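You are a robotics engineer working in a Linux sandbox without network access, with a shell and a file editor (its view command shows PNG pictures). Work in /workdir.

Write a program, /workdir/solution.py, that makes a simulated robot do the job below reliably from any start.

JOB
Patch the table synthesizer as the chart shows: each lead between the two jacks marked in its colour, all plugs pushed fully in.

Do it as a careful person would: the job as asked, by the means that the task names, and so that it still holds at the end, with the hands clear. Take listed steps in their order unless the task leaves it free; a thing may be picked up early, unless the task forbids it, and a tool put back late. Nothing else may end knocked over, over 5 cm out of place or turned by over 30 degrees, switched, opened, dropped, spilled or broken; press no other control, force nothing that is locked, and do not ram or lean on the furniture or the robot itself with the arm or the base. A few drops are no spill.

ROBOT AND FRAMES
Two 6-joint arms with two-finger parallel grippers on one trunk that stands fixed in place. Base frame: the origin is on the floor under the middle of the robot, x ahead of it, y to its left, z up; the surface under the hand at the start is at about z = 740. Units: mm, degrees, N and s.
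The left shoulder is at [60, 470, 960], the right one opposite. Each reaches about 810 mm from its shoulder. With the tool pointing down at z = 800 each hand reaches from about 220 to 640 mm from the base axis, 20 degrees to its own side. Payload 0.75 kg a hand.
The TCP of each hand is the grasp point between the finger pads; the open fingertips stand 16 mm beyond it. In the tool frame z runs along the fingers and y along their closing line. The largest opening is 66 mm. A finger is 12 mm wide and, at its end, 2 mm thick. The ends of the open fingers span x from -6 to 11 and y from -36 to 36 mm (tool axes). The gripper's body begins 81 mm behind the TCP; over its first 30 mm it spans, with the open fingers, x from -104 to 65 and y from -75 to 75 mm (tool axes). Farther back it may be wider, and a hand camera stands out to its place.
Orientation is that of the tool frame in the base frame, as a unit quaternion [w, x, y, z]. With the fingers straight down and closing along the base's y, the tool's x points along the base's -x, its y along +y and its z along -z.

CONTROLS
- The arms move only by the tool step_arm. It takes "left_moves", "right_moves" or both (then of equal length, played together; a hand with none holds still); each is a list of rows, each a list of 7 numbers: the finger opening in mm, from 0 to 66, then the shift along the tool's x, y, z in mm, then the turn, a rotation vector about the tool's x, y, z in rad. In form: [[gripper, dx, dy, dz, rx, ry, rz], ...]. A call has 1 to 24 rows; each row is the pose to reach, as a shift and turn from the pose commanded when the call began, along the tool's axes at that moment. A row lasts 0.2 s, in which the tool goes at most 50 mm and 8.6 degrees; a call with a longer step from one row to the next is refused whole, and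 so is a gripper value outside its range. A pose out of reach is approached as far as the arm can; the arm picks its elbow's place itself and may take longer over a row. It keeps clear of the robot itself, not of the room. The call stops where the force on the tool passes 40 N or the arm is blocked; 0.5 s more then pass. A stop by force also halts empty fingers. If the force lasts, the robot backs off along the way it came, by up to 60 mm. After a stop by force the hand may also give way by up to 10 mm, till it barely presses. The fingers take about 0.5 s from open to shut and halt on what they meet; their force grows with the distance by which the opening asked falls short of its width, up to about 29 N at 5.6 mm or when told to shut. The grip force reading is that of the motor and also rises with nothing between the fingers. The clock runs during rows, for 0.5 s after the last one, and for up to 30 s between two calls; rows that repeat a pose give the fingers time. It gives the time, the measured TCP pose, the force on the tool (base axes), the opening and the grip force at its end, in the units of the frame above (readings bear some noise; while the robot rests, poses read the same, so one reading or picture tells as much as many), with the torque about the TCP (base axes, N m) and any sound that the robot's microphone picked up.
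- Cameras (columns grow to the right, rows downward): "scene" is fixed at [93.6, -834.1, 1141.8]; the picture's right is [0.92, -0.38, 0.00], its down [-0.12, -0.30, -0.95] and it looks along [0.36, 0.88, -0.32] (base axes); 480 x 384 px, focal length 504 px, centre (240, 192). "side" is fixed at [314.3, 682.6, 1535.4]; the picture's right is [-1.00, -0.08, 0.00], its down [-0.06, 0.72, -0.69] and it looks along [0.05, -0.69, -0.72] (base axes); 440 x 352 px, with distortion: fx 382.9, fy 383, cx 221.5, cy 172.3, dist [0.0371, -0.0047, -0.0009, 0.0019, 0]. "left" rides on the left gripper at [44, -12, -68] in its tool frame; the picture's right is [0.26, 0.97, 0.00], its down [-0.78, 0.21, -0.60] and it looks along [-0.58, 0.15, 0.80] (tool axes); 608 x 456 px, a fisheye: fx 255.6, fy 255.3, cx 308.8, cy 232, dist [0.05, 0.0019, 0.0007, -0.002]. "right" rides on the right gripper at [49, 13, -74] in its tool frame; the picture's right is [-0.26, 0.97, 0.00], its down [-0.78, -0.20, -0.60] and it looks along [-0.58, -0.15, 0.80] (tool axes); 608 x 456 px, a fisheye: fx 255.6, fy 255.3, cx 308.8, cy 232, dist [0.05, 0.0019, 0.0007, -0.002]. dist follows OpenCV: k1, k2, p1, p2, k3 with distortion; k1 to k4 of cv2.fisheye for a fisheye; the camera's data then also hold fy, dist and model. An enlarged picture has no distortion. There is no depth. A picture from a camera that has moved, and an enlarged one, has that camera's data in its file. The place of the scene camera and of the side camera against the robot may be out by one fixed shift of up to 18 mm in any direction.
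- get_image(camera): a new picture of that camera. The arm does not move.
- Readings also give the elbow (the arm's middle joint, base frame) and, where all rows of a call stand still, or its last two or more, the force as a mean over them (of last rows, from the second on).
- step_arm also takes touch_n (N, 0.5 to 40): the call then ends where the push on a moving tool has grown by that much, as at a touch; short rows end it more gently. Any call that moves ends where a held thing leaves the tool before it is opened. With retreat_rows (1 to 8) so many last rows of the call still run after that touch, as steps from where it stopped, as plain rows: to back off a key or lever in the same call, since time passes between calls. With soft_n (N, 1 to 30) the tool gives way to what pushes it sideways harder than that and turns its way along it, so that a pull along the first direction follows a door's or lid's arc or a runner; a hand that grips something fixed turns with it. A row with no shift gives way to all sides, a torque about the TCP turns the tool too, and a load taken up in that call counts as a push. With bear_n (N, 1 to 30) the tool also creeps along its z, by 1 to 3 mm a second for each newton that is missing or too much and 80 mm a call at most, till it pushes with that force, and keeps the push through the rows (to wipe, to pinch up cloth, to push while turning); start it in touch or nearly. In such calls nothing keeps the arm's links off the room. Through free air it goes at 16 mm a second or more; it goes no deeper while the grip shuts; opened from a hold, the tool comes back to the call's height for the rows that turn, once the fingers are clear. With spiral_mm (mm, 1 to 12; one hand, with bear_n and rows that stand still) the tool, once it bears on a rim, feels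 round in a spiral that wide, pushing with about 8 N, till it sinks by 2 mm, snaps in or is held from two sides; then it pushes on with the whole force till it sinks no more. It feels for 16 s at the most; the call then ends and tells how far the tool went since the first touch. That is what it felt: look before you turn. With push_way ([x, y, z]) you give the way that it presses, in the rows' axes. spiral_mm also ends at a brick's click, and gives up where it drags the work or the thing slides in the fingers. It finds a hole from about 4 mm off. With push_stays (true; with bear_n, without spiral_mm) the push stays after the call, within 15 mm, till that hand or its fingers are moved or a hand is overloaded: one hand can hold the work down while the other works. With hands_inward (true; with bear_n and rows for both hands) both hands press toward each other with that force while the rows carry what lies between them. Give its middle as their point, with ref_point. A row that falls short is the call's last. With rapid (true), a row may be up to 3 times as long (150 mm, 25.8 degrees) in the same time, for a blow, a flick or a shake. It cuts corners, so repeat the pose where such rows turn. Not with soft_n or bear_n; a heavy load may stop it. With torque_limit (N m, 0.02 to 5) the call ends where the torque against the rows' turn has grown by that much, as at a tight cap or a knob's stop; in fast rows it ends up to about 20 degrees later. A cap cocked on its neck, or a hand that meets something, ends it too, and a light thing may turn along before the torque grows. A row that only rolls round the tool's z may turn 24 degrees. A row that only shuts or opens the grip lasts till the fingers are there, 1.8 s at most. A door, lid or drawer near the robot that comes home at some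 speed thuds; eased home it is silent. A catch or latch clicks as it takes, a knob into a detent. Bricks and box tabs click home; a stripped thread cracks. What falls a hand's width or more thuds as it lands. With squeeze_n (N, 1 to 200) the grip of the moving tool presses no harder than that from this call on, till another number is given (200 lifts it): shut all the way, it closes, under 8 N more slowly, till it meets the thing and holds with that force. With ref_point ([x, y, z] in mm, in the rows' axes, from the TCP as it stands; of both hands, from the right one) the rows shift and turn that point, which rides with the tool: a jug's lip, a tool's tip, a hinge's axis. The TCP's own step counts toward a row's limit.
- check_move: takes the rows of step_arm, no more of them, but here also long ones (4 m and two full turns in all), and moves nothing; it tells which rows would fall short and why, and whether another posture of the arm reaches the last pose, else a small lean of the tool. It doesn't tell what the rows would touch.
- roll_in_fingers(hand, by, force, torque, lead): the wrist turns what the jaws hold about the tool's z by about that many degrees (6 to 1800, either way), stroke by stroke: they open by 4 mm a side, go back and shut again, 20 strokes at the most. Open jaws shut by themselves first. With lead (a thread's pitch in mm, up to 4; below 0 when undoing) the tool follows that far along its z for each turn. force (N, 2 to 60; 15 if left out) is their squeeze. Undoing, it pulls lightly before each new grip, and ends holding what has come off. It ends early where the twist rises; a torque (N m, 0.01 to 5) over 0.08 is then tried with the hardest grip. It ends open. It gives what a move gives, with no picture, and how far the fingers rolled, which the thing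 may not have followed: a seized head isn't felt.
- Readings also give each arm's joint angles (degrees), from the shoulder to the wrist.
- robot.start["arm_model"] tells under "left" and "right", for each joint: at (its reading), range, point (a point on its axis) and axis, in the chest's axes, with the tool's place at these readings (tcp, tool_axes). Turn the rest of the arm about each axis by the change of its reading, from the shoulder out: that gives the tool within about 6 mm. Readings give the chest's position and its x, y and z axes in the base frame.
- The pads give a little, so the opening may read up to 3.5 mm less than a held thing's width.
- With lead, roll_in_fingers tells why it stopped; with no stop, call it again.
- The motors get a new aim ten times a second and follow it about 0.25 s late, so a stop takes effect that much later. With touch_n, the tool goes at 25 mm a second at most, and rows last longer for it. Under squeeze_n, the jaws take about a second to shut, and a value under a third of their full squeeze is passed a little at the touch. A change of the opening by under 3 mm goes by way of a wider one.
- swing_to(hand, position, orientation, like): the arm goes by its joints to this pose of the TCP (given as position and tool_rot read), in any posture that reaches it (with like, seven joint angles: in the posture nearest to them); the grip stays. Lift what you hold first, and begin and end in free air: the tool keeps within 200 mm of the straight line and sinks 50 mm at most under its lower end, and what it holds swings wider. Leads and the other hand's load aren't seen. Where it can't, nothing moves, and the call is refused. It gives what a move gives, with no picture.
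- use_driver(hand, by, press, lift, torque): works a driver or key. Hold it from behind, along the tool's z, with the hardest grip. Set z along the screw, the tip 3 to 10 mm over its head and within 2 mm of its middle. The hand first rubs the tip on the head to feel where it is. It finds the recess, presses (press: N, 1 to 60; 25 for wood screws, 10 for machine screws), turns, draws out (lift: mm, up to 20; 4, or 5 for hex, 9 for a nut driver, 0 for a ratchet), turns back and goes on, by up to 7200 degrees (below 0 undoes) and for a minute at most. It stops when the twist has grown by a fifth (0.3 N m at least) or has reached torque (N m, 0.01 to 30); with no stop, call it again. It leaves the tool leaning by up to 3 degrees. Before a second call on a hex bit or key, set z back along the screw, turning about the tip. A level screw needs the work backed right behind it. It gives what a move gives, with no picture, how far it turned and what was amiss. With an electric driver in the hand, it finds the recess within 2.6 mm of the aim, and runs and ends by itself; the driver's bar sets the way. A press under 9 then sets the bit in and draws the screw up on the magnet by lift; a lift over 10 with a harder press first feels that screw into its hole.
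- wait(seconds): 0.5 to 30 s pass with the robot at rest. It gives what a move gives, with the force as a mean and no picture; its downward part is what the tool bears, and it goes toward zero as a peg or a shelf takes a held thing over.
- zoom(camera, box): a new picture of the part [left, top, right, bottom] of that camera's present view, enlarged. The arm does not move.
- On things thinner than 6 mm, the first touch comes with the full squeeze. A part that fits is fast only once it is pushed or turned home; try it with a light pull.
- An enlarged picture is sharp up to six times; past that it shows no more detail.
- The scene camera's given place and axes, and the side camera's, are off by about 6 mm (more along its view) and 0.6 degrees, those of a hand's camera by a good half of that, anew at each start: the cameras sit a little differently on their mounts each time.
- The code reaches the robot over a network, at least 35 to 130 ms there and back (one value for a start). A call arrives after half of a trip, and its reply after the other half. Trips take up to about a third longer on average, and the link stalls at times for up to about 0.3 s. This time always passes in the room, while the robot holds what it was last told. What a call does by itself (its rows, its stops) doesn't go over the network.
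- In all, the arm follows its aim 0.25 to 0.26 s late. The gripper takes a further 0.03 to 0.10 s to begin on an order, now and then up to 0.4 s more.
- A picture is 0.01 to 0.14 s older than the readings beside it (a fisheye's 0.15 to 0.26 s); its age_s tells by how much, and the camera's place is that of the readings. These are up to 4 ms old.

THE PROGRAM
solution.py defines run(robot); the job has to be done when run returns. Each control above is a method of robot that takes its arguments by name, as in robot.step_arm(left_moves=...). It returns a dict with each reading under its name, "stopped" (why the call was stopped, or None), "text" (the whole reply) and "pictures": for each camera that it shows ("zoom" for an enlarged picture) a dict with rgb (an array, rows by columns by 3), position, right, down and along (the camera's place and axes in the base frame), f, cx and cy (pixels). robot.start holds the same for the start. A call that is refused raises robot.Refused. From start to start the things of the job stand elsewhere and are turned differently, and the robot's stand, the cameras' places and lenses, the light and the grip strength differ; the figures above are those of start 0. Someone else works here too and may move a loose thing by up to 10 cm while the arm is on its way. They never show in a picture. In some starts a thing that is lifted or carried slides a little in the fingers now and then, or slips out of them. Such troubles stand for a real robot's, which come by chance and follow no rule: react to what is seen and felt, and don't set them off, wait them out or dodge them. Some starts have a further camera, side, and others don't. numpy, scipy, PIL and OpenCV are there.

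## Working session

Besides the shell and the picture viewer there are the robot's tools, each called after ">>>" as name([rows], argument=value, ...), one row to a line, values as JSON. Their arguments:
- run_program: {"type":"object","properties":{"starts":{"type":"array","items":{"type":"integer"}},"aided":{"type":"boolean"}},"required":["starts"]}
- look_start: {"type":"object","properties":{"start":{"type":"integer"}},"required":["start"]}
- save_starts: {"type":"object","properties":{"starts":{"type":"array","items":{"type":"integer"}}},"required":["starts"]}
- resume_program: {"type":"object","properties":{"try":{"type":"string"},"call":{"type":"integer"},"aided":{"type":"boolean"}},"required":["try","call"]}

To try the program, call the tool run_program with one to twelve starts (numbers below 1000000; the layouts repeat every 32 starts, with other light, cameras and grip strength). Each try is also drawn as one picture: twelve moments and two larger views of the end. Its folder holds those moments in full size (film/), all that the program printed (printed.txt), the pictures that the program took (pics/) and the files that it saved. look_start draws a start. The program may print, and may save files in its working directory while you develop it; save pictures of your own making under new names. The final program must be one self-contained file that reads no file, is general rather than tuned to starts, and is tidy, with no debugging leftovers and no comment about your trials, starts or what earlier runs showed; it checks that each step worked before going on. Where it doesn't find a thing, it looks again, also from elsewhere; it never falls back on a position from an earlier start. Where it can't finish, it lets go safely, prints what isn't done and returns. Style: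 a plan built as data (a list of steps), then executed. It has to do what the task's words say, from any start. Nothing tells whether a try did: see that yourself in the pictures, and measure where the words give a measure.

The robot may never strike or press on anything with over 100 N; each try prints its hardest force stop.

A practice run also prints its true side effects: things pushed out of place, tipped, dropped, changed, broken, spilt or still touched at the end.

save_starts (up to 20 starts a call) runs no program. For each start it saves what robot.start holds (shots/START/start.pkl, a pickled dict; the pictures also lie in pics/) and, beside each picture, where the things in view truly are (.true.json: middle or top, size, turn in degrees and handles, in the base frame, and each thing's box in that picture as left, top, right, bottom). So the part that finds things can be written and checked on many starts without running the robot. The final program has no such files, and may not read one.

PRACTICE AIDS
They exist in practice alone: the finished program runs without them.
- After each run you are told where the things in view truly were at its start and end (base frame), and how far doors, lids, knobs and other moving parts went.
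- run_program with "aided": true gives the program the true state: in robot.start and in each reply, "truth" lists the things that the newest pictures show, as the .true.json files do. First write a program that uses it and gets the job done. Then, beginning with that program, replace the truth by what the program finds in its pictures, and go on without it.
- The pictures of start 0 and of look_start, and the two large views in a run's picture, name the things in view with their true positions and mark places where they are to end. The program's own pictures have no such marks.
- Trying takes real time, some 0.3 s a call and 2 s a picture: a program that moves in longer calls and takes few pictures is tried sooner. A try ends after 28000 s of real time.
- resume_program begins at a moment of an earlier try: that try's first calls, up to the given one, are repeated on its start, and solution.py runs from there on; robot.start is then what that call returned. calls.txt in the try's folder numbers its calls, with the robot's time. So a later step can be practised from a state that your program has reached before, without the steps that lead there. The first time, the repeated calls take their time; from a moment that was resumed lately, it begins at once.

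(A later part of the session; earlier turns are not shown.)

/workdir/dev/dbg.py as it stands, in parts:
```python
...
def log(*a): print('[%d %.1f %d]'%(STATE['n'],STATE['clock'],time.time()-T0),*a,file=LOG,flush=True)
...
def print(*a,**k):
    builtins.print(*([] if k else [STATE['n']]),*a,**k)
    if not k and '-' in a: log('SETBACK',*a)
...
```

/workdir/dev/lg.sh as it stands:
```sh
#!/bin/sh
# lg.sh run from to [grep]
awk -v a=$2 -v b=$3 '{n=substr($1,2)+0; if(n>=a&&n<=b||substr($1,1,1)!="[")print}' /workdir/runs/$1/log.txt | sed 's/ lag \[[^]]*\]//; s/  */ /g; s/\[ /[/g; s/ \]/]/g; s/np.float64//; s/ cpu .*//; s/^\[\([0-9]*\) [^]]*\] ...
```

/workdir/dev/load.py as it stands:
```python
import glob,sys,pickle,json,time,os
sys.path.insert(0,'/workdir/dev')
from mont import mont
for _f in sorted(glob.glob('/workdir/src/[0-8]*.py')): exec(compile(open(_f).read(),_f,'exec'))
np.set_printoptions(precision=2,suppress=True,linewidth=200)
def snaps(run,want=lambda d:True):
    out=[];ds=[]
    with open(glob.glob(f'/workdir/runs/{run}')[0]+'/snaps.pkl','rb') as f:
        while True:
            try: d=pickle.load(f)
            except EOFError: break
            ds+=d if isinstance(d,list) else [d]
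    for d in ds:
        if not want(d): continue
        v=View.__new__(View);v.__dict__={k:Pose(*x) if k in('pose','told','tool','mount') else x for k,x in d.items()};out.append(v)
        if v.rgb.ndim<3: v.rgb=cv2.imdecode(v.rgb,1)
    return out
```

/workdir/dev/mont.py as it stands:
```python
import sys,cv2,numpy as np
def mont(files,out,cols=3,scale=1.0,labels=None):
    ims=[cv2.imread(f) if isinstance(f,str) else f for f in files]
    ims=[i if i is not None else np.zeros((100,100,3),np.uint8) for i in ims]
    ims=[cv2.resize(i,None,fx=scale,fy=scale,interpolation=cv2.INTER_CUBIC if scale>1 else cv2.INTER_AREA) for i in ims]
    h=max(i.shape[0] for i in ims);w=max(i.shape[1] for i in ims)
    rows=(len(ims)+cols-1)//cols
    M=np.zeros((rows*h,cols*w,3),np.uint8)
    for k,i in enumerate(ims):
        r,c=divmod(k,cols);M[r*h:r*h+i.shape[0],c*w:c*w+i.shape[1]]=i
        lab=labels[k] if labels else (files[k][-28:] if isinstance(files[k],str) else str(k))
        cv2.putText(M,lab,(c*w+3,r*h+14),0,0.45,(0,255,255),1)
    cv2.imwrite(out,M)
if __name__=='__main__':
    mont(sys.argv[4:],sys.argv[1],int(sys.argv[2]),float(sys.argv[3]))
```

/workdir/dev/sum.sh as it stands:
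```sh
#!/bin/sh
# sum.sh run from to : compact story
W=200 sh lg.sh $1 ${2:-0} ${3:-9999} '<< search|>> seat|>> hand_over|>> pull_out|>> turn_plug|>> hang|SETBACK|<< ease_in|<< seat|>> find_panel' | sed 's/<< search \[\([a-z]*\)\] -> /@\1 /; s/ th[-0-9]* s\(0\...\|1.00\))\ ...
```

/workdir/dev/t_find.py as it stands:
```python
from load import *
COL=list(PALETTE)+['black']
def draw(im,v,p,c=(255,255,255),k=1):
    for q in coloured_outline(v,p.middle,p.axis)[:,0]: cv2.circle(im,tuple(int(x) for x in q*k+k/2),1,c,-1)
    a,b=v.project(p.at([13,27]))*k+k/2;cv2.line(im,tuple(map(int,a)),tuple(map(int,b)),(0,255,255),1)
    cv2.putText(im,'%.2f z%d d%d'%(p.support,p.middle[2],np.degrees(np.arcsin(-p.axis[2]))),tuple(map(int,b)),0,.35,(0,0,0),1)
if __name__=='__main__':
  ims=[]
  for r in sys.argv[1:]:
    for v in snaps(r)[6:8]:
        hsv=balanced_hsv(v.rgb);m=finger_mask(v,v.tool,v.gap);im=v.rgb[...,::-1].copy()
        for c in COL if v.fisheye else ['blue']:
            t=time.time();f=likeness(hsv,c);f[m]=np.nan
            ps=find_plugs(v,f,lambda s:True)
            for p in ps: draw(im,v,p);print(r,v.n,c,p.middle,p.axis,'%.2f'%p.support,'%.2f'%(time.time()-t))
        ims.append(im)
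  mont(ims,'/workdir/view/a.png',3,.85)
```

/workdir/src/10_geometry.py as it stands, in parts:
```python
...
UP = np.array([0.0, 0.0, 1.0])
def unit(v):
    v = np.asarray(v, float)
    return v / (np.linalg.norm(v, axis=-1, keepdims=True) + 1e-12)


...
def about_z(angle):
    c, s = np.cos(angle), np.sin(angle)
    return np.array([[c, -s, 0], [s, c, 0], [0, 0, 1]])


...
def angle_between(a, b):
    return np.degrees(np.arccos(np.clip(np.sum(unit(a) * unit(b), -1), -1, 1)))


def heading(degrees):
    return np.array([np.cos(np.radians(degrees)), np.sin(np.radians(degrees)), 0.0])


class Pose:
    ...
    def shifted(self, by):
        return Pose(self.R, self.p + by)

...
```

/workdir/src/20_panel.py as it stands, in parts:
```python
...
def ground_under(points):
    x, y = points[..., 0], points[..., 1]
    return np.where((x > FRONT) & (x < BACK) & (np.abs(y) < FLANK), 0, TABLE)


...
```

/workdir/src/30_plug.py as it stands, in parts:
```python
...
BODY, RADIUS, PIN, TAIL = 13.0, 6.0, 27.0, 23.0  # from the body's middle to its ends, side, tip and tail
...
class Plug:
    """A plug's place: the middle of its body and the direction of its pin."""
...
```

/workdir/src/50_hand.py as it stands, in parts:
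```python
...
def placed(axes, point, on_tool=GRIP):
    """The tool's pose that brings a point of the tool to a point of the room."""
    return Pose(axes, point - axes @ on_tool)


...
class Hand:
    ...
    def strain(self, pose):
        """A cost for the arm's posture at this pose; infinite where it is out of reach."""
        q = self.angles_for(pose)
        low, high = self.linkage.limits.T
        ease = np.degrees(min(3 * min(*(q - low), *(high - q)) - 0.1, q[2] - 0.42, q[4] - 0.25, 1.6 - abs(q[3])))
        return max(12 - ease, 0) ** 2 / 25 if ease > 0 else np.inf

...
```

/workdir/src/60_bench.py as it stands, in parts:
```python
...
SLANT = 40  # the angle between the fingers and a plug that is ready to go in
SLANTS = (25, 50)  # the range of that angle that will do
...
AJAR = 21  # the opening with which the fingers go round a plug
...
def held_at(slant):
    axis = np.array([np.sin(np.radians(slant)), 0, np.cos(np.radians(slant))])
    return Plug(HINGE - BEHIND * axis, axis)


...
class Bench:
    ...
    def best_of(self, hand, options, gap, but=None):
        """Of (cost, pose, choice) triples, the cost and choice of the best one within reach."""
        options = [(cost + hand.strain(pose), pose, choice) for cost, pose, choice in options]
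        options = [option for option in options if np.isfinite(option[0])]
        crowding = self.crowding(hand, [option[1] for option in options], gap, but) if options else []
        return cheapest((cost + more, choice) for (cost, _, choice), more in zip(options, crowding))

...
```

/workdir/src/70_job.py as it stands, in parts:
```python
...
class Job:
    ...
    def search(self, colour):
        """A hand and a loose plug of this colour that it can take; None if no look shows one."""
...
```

View /workdir/view/a.png

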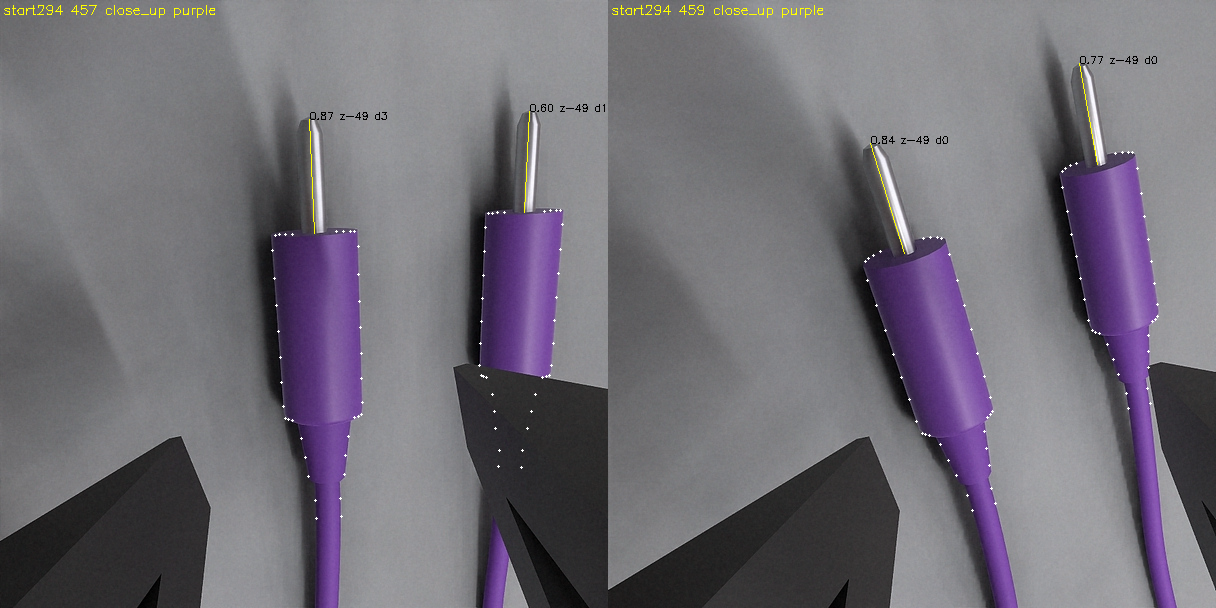

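```bash
cd /workdir/dev; cat > t_far.py <<'E'
from load import *
class R: start=pickle.load(open('/workdir/shots/6/start.pkl','rb'))
def mk(seed,panel=(502.6,7.4,795.1,np.radians(3.65))):
    job=Job(R);rng=np.random.default_rng(seed);job.calibration.state[:4]=panel
    if seed:
        for h in job.hands: job.calibration.state[h.offsets]=rng.normal(size=6)*[.005,.012,.012,.03,.04,.03]
    return job
def grasp(self, hand, plug,skews,tilts,dens):
    tips = np.array([(x, y, 16) for x in (-1.5, 8.2) for y in (-8, 8)])
    options = []
    for tilt in tilts:
        for way in np.linspace(0, 360, 1 + int(tilt *dens), endpoint=False):
            fingers = heading(way) * np.sin(np.radians(tilt)) - UP * np.cos(np.radians(tilt))
            slant, across = angle_between(fingers, plug.axis), unit(np.cross(fingers, plug.axis))
            if not SLANT - 6 < slant < (115 if tilt < 50 else SLANTS[1]): continue
            axes = np.column_stack([np.cross(across, fingers), across, fingers])
            for skewed, aside in skews:
                pose = placed(axes @ about_z(skewed), plug.middle + aside * across, held_at(slant).middle)
                ground = min(ground_under(plug.middle), plug.middle[2] - RADIUS)
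                back = max(ground + 0.5 - pose(tips)[:, 2].min(), 0) / -fingers[2]
                cost = (tilt / 22) ** 2 + back ** 2 + abs(aside) / 6 + 10 * abs(skewed) + 2.5 * (slant > SLANT + 6)
                pose = pose.shifted(-back * fingers)
                if back < 3.5: options.append((cost, pose, (tilt,round(way),round(slant),skewed,aside,round(float(back),1),round(float(hand.strain(pose)),1))))
    return self.best_of(hand, options, AJAR, plug)
if __name__=='__main__':
  S0=((0, 0), (0, -2.5), (0, 2.5), (-0.17, 0), (0.17, 0));S1=S0+((-.35,0),(.35,0));S2=S1+((-.5,0),(.5,0))
  for seed in range(6):
    job=mk(seed);h=job.hands[1]
    for P in (Plug([179.3,-222.3,-49.5],[.33,.94,0]),Plug([214,-235,-49.5],[.33,.94,0])):
        print(seed,*['%.0f %s |'%grasp(job.bench,h,P,*a) for a in((S0,range(0,66,8),.5),(S0,range(0,66,4),1),(S1,range(0,66,8),.5),(S2,range(0,66,8),.5))])
E
python3 t_far.py; python3 - <<'E'
import pickle,numpy as np
s=pickle.load(open('/workdir/shots/6/start.pkl','rb'));print(s['arm_model']['right']['range'])
E
grep -h "<< grasp" ../runs/02[2678]*/log.txt | wc -l; python3 - <<'E'
import re,glob
out=[]
for f in glob.glob('/workdir/runs/02[0-9]_*/log.txt'):
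    inp=False;last=None
    for l in open(f):
        if '>> pick' in l: inp=True;last=None
        m=re.search(r'^\[(\d+) .*<< grasp .*-> \[([\d.]+|inf)',l)
        if m and inp: last=(float(m[2]),f.split('/')[-2],int(m[1]))
        if inp and ('<< pick' in l or 'SETBACK' in l): out.append((*last,'ok' if '<< pick' in l else 'FAIL'));inp=False
out.sort(reverse=True);print(len(out));print(*out[:32],sep='\n')
E
```

```text
0 inf None | 446 (36, 350, 84, 0, 2.5, 3.1, 3.2) | inf None | inf None |
0 inf None | inf None | inf None | inf None |
1 inf None | 445 (36, 350, 84, 0, 2.5, 3.1, 2.4) | inf None | inf None |
1 inf None | inf None | inf None | inf None |
2 inf None | 445 (36, 350, 84, 0, 2.5, 3.1, 2.2) | inf None | inf None |
2 inf None | inf None | inf None | inf None |
3 inf None | 447 (36, 350, 84, 0, 2.5, 3.1, 3.6) | inf None | inf None |
3 inf None | inf None | inf None | inf None |
4 inf None | 446 (36, 350, 84, 0, 2.5, 3.1, 3.0) | inf None | inf None |
4 inf None | inf None | inf None | inf None |
5 inf None | 447 (36, 350, 84, 0, 2.5, 3.1, 4.5) | inf None | inf None |
5 inf None | inf None | inf None | inf None |
[[-175.0, 175.0], [-104.0, 70.0], [0.0, 0.0], [2.0, 178.0], [-175.0, 175.0], [-105.0, 126.0], [-175.0, 175.0]]
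3808
906
(inf, '028_start294', 483, 'FAIL')
(792.0, '028_start294', 516, 'FAIL')
(787.0, '028_start294', 457, 'FAIL')
(151.0, '021_start130', 158, 'FAIL')
(92.3, '020_start70', 439, 'ok')
(86.1, '028_start294', 576, 'FAIL')
(37.1, '020_start70', 800, 'FAIL')
(30.1, '027_start271', 498, 'ok')
(29.4, '020_start75', 674, 'ok')
(28.9, '026_start226', 404, 'FAIL')
(27.9, '026_start226', 367, 'FAIL')
(27.7, '021_start130', 965, 'ok')
(21.3, '020_start75', 646, 'FAIL')
(15.5, '021_start130', 810, 'ok')
(15.5, '020_start88', 185, 'ok')
(13.3, '021_start22', 170, 'ok')
(13.2, '026_start235', 621, 'ok')
(13.2, '022_start27', 511, 'ok')
(12.8, '028_start305', 51, 'ok')
(11.9, '028_start301', 429, 'ok')
(11.4, '028_start301', 550, 'FAIL')
(11.3, '020_start70', 854, 'ok')
(11.2, '026_start235', 421, 'FAIL')
(10.8, '022_start107', 181, 'FAIL')
(10.6, '026_start226', 240, 'FAIL')
(9.4, '028_start311', 571, 'ok')
(9.3, '027_start56', 179, 'ok')
(9.0, '026_start228', 206, 'ok')
(8.6, '026_start235', 401, 'FAIL')
(8.5, '021_start26', 539, 'ok')
(8.3, '026_start236', 660, 'FAIL')
(8.3, '020_start75', 894, 'ok')
```

```bash
cd /workdir/dev; for s in 301 308 305 310 317; do echo == $s; sh sum.sh 028_start$s | grep -B1 -A1 -E "SETBACK|None" | cut -c1-260; done; python3 show.py 028_start301 521 552 028_start308 748 777 028_start317 546-551 028_start310 374-377
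```

```text
== 301
462 @purple [r, [-5.9 -208 -34] [-0.43 -0.48 -0.77] 0.93 470 seat7r th45 T OK
512 @black [r, [-53 -136 23] [0.45 -0.2 -0.87] 0.58 521 SETBACK patch black - the plug is not where it was seen
547 @black [r, [-52 -136 23] [0.46 -0.2 -0.87] 0.58 552 SETBACK patch black - the plug is not where it was seen
600 @black [l, [34 236 -48] [0.01 -0.99 -0.11] 0.75 turn 616 RELAY hang T 632 pull15r hang 650 seat20r th41 T OK
== 308
352 @blue [l, [-96 247 -49] [-0.97 -0.22 0.03] 0.90 turn hang 372 seat11l th41 T OK
387 @blue [l, [-10 225 -40] [-0.37 0.76 -0.53] 0.86 turn turn 410 SETBACK patch blue - the plug lies askew in the fingers
444 @blue [l, [-11 243 -44] [-0.47 0.79 -0.39] 0.89 turn 459 RELAY T 475 pull14r 485 seat16r th45 T T F T 552 SETBACK patch blue - the plug would not snap home
571 @blue [r, [19 -141 6.1] [-0.42 0.91 -0.01] 0.95 turn 579 FINDPANEL 588 seat16r th42 T OK
--
669 @black [l, [109 281 -49] [0.13 -0.99 0.02] 0.99 turn 684 RELAY hang T 700 pull15r hang 716 seat20r th39 T OK
745 @black [r, [5.4 -196 10] [0.8 0.14 -0.58] 0.57 748 SETBACK patch black - the plug is not where it was seen
774 @black [r, [5.2 -196 11] [0.81 0.12 -0.58] 0.57 777 SETBACK patch black - the plug is not where it was seen
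823 @black None 823 pull20r hang 839 seat20r th40 T OK
856 @black [r, [14 -244 -49] [-0.75 -0.66 -0.] 0.88 turn 870 seat19r th40 T OK
== 305
0 FINDPANEL 19 FINDPANEL
47 @red [l, [-84 -252 -47] [0.19 0.97 -0.17] 0.90 turn 66 SETBACK patch red - the fingers stand 0.0 mm apart, which is not a plug
77 @red [l, [-86 -133 -32] [-0.56 0.08 -0.83] 0.85 turn hang 101 seat0l th39 T OK
== 310
334 @blue [l, [-112 236 -48] [-0.37 -0.93 0.08] 0.97 turn hang 354 seat11l th41 T OK
371 @blue [l, [-18 203 -31] [0.03 0.52 -0.85] 0.92 378 SETBACK patch blue - the fingers stand 0.4 mm apart, which is not a plug
387 @blue [l, [-26 231 -39] [-0.15 0.8 -0.58] 0.92 turn 406 seat16l th39 T OK
== 317
471 @purple [r, [15 -228 -41] [-0.69 -0.54 -0.49] 0.91 turn 488 seat7r th40 T OK
506 @black [l, [84 236 -47] [0.02 -0.99 -0.13] 0.94 turn 521 RELAY hang F T 546 pull15r 552 SETBACK patch black - the fingers stand 0.0 mm apart, which is not a plug
563 @black [r, [-40 -48 7.3] [-0.98 0.19 -0.1] 0.84 turn hang 584 seat20r th42 T OK
```

View /workdir/view/a.png

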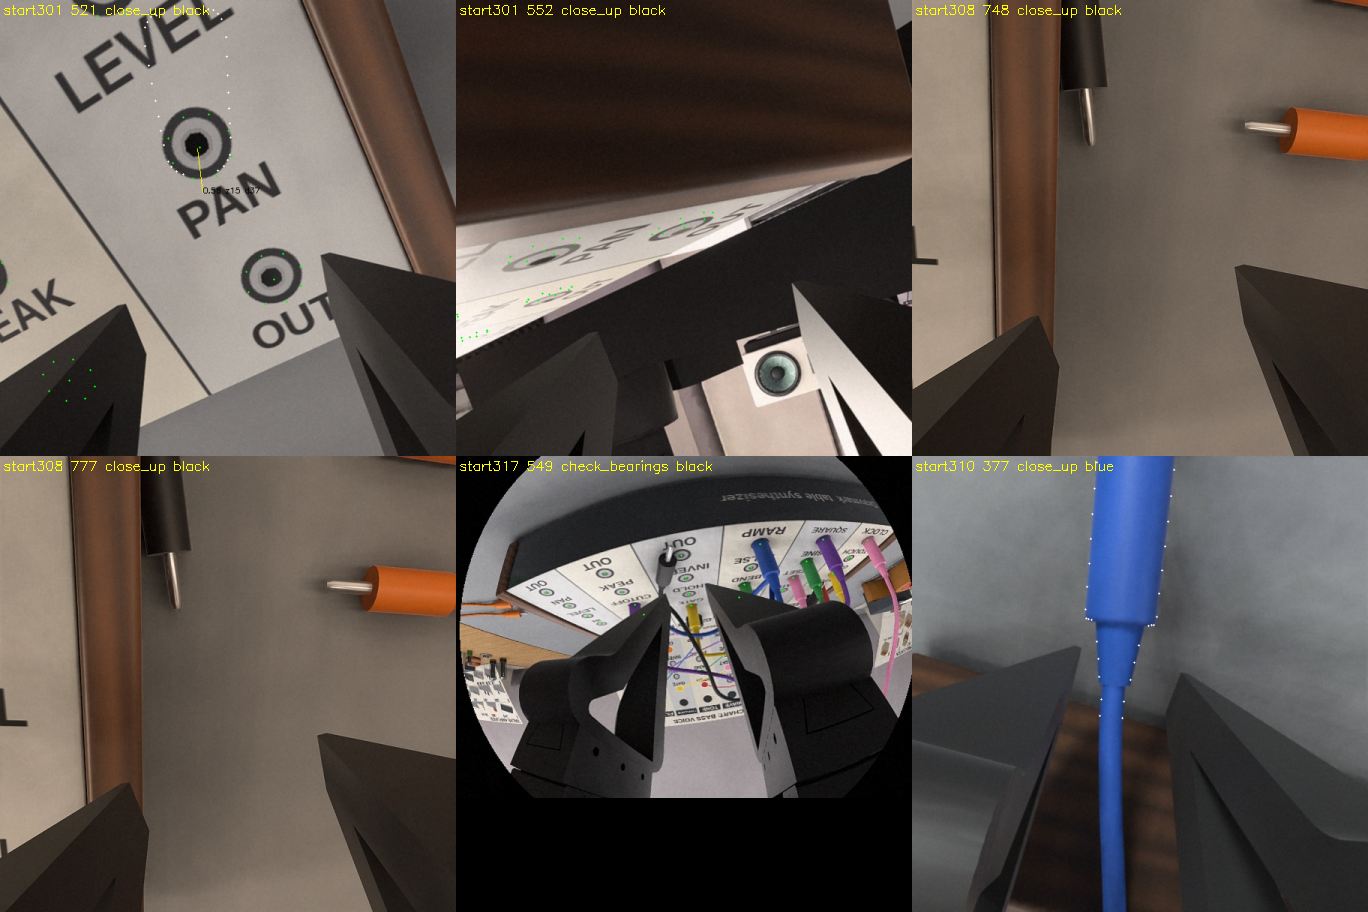

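```bash
cd /workdir && wc -l src/*.py && cat src/00_head.py src/10_geometry.py src/12_search.py src/15_outline.py
```

```text
   11 src/00_head.py
  152 src/10_geometry.py
   15 src/12_search.py
   47 src/15_outline.py
  133 src/20_panel.py
   38 src/25_gripper.py
  216 src/30_plug.py
   53 src/32_held.py
   65 src/35_chart.py
   78 src/40_arm.py
  183 src/50_hand.py
  142 src/60_bench.py
  540 src/70_job.py
   35 src/80_run.py
 1708 total
import contextlib
import copy
import itertools

import cv2
import numpy as np
from scipy.optimize import linear_sum_assignment
from scipy.spatial.transform import Rotation

cv2.setNumThreads(1)

# ---------------------------------------------------------------- geometry

UP = np.array([0.0, 0.0, 1.0])


def unit(v):
    v = np.asarray(v, float)
    return v / (np.linalg.norm(v, axis=-1, keepdims=True) + 1e-12)


def norm(v):
    return np.linalg.norm(v, axis=-1)


def skew(v):
    """Cross-product matrices of one vector or of many."""
    v = np.asarray(v, float)
    m = np.zeros(v.shape + (3,))
    m[..., 2, 1], m[..., 0, 2], m[..., 1, 0] = v[..., 0], v[..., 1], v[..., 2]
    return m - np.swapaxes(m, -1, -2)


def turn(vector):
    """The rotation matrix of a rotation vector."""
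    return cv2.Rodrigues(np.array(vector, float))[0]


def about_y(angle):
    c, s = np.cos(angle), np.sin(angle)
    return np.array([[c, 0, s], [0, 1, 0], [-s, 0, c]])


def about_z(angle):
    c, s = np.cos(angle), np.sin(angle)
    return np.array([[c, -s, 0], [s, c, 0], [0, 0, 1]])


def turn_vector(matrix):
    return Rotation.from_matrix(matrix).as_rotvec()


def angle_between(a, b):
    return np.degrees(np.arccos(np.clip(np.sum(unit(a) * unit(b), -1), -1, 1)))


def heading(degrees):
    return np.array([np.cos(np.radians(degrees)), np.sin(np.radians(degrees)), 0.0])


class Pose:
    """A rigid placement: axes (as columns) and origin."""

    def __init__(self, axes=np.eye(3), origin=(0, 0, 0)):
        self.R = np.array(axes, float)
        self.p = np.array(origin, float)

    def __matmul__(self, other):
        return Pose(self.R @ other.R, self.R @ other.p + self.p)

    def __call__(self, points):
        return np.asarray(points, float) @ self.R.T + self.p

    def inverse(self):
        return Pose(self.R.T, -self.R.T @ self.p)

    def shifted(self, by):
        return Pose(self.R, self.p + by)

    def nudged(self, twist):
        """Shifted by twist[:3] and turned about its own origin by twist[3:]."""
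        return Pose(turn(twist[3:]) @ self.R, self.p + twist[:3])

    def twist_to(self, other):
        return np.r_[other.p - self.p, turn_vector(other.R @ self.R.T)]


class View:
    """A picture, its lens and the pose of its camera."""

    def __init__(self, picture, pose=None):
        self.rgb = picture["rgb"]
        self.focal = np.array([picture["f"], picture.get("fy", picture["f"])])
        self.centre = np.array([picture["cx"], picture["cy"]]) - 0.5
        self.fisheye = picture.get("model") == "fisheye"
        self.dist = picture.get("dist", np.zeros(4))
        axes = np.column_stack([picture["right"], picture["down"], picture["along"]])
        self.told = Pose(Rotation.from_matrix(axes).as_matrix(), picture["position"])
        self.pose = pose or self.told

    def _bend(self, t):
        k, t2 = self.dist, t * t
        if self.fisheye:
            return 1 + t2 * (k[0] + t2 * (k[1] + t2 * (k[2] + t2 * k[3])))
        return 1 + t2 * (k[0] + t2 * k[1])

    def project(self, points):
        d = (np.asarray(points, float) - self.pose.p) @ self.pose.R
        r = np.hypot(d[..., 0], d[..., 1]) + 1e-9
        t = np.minimum(np.arctan2(r, d[..., 2]), 1.5)
        if not self.fisheye:
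            t = np.minimum(np.tan(t), 3)
        return self.centre + self.focal * d[..., :2] * (t * self._bend(t) / r)[..., None]

    def bearings(self, pixels):
        """Unit rays through these pixels, in the camera's axes."""
        n = (np.asarray(pixels, float) - self.centre) / self.focal
        t = r = norm(n)[..., None] + 1e-9
        for _ in range(6):
            t = r / self._bend(t)
        if not self.fisheye:
            t = np.arctan(t)
        return np.concatenate([n / r * np.sin(t), np.cos(t)], -1)

    def on_level(self, pixels, z):
        """Where the rays through these pixels meet the level z."""
        rays = self.bearings(pixels) @ self.pose.R.T
        return self.pose.p + rays * (z - self.pose.p[2]) / np.minimum(rays[..., 2:], -1e-3)

    def shows(self, pixels, margin=2):
        size = np.array(self.rgb.shape[1::-1])
        inside = np.all((pixels >= margin) & (pixels <= size - 1 - margin), -1)
        if self.fisheye:
            inside &= norm(pixels - self.centre) < 0.49 * size[0] - margin
        return inside


def sample(image, pixels):
    """The image's values at any array of pixel positions."""
    pixels = np.asarray(pixels, np.float32)
    flat = pixels.reshape(-1, pixels.shape[-2] if pixels.ndim > 1 else 1, 2)
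    out = cv2.remap(image, flat, None, cv2.INTER_LINEAR, borderMode=cv2.BORDER_REPLICATE)
    return out.reshape(pixels.shape[:-1] + image.shape[2:])


def level_grid(x_range, y_range, z, step):
    xs, ys = np.arange(*x_range, step), np.arange(*y_range, step)
    return np.stack(np.broadcast_arrays(xs[:, None], ys[None], float(z)), -1)


def peaks(score, floor, spacing):
    """Local maxima of a score map as (row, column) to a fraction of a cell, and their scores."""
    top = (score == cv2.dilate(score, np.ones((spacing, spacing)))) & (score > floor)
    top[[0, -1]] = top[:, [0, -1]] = False
    r, c = np.nonzero(top)

    def vertex(before, after):
        return 0.5 * (after - before) / np.maximum(2 * score[r, c] - before - after, 1e-6)

    return np.column_stack([r + vertex(score[r - 1, c], score[r + 1, c]),
                            c + vertex(score[r, c - 1], score[r, c + 1])]), score[r, c]


def scatter(mean, spread, count):
    return mean + spread * np.random.default_rng(1).normal(size=(count, len(mean)))


def evolve(score, guesses, tolerances, brood):
    """Breeds guesses toward the best score(guesses, tolerance) as the tolerance shrinks."""
    rng = np.random.default_rng(0)
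    for stage, tolerance in enumerate(tolerances):
        scores = score(guesses, tolerance)
        best = guesses[np.argsort(-scores)[:brood // (stage + 3)]]
        a, b, c = best[rng.integers(len(best), size=(3, brood))]
        guesses = np.r_[best, a + (b - c) * rng.uniform(0.1, 0.8, (brood, 1))]
    return best[:4].mean(0), scores.max()


def slopes_of(function, values, steps):
    """How the function's outputs change with each of the values."""
    base = function(values)
    return np.stack([(function(values + step) - base) / step.sum() for step in np.diag(steps)], -1)


def contrast(field, pairs, tolerance):
    """How much higher the field is so many mm inside each outline than outside it. NaN is unseen.

    An outline is made of pairs of pixels: a point on it and one that lies 1 mm outside.
    """
    points, outward = pairs[..., 0, :], (pairs[..., 1, :] - pairs[..., 0, :]) * tolerance
    return np.nan_to_num(sample(field, points - outward) - sample(field, points + outward), nan=0.2).mean(-1)


def find_edges(field, pairs, reach):
    """How far outward of each point (in pixels) the field drops most, and by how much."""
    shape, pairs = pairs.shape[:-2], pairs.reshape(-1, 2, 2)
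    outward = pairs[:, 1] - pairs[:, 0]
    step = np.maximum(0.5, norm(outward) * reach / 10)[:, None]
    places = np.arange(-15, 16)
    profile = sample(field, pairs[:, :1] + unit(outward)[:, None] * (step * places)[..., None])
    drop = np.nan_to_num(profile[:, :-6] + profile[:, 1:-5] + profile[:, 2:-4]
                         - profile[:, 4:-2] - profile[:, 5:-1] - profile[:, 6:]) / 3
    offsets, rows = step * places[3:-3], np.arange(len(pairs))
    nearness = np.exp(-0.7 * (offsets / (1 + reach * norm(outward)[:, None])) ** 2)
    best = 1 + np.argmax((drop * nearness)[:, 1:-1], 1)
    before, top, after = drop[rows, best - 1], drop[rows, best], drop[rows, best + 1]
    vertex = np.clip(0.5 * (after - before) / np.maximum(2 * top - before - after, 1e-4), -1, 1)
    return (offsets[rows, best] + vertex * step[:, 0]).reshape(shape), top.reshape(shape)


def fit_outline(outline, field, starts, spread, reaches):
    """From each start, fits values so that outline(values) lies on the field's edges."""
    information, values = np.diag(1 / np.square(spread)), starts
    for reach in reaches:
        pairs = outline(values)
        outward = pairs[..., 1, :] - pairs[..., 0, :]
        offsets, drops = find_edges(field, pairs, reach)
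        slopes = slopes_of(lambda v: np.sum(outline(v)[..., 0, :] * unit(outward), -1), values, np.multiply(spread, 1e-3))
        weights = np.clip(3 * drops - 0.4, 0, 1) / (0.5 + (norm(outward) * reach / 5) ** 2 + offsets ** 2)
        weighted = np.swapaxes(slopes * weights[..., None], -1, -2)
        pull = weighted @ offsets[..., None] + information @ (starts - values)[..., None]
        values = values + np.linalg.solve(information + weighted @ slopes, pull)[..., 0]
    return values
```

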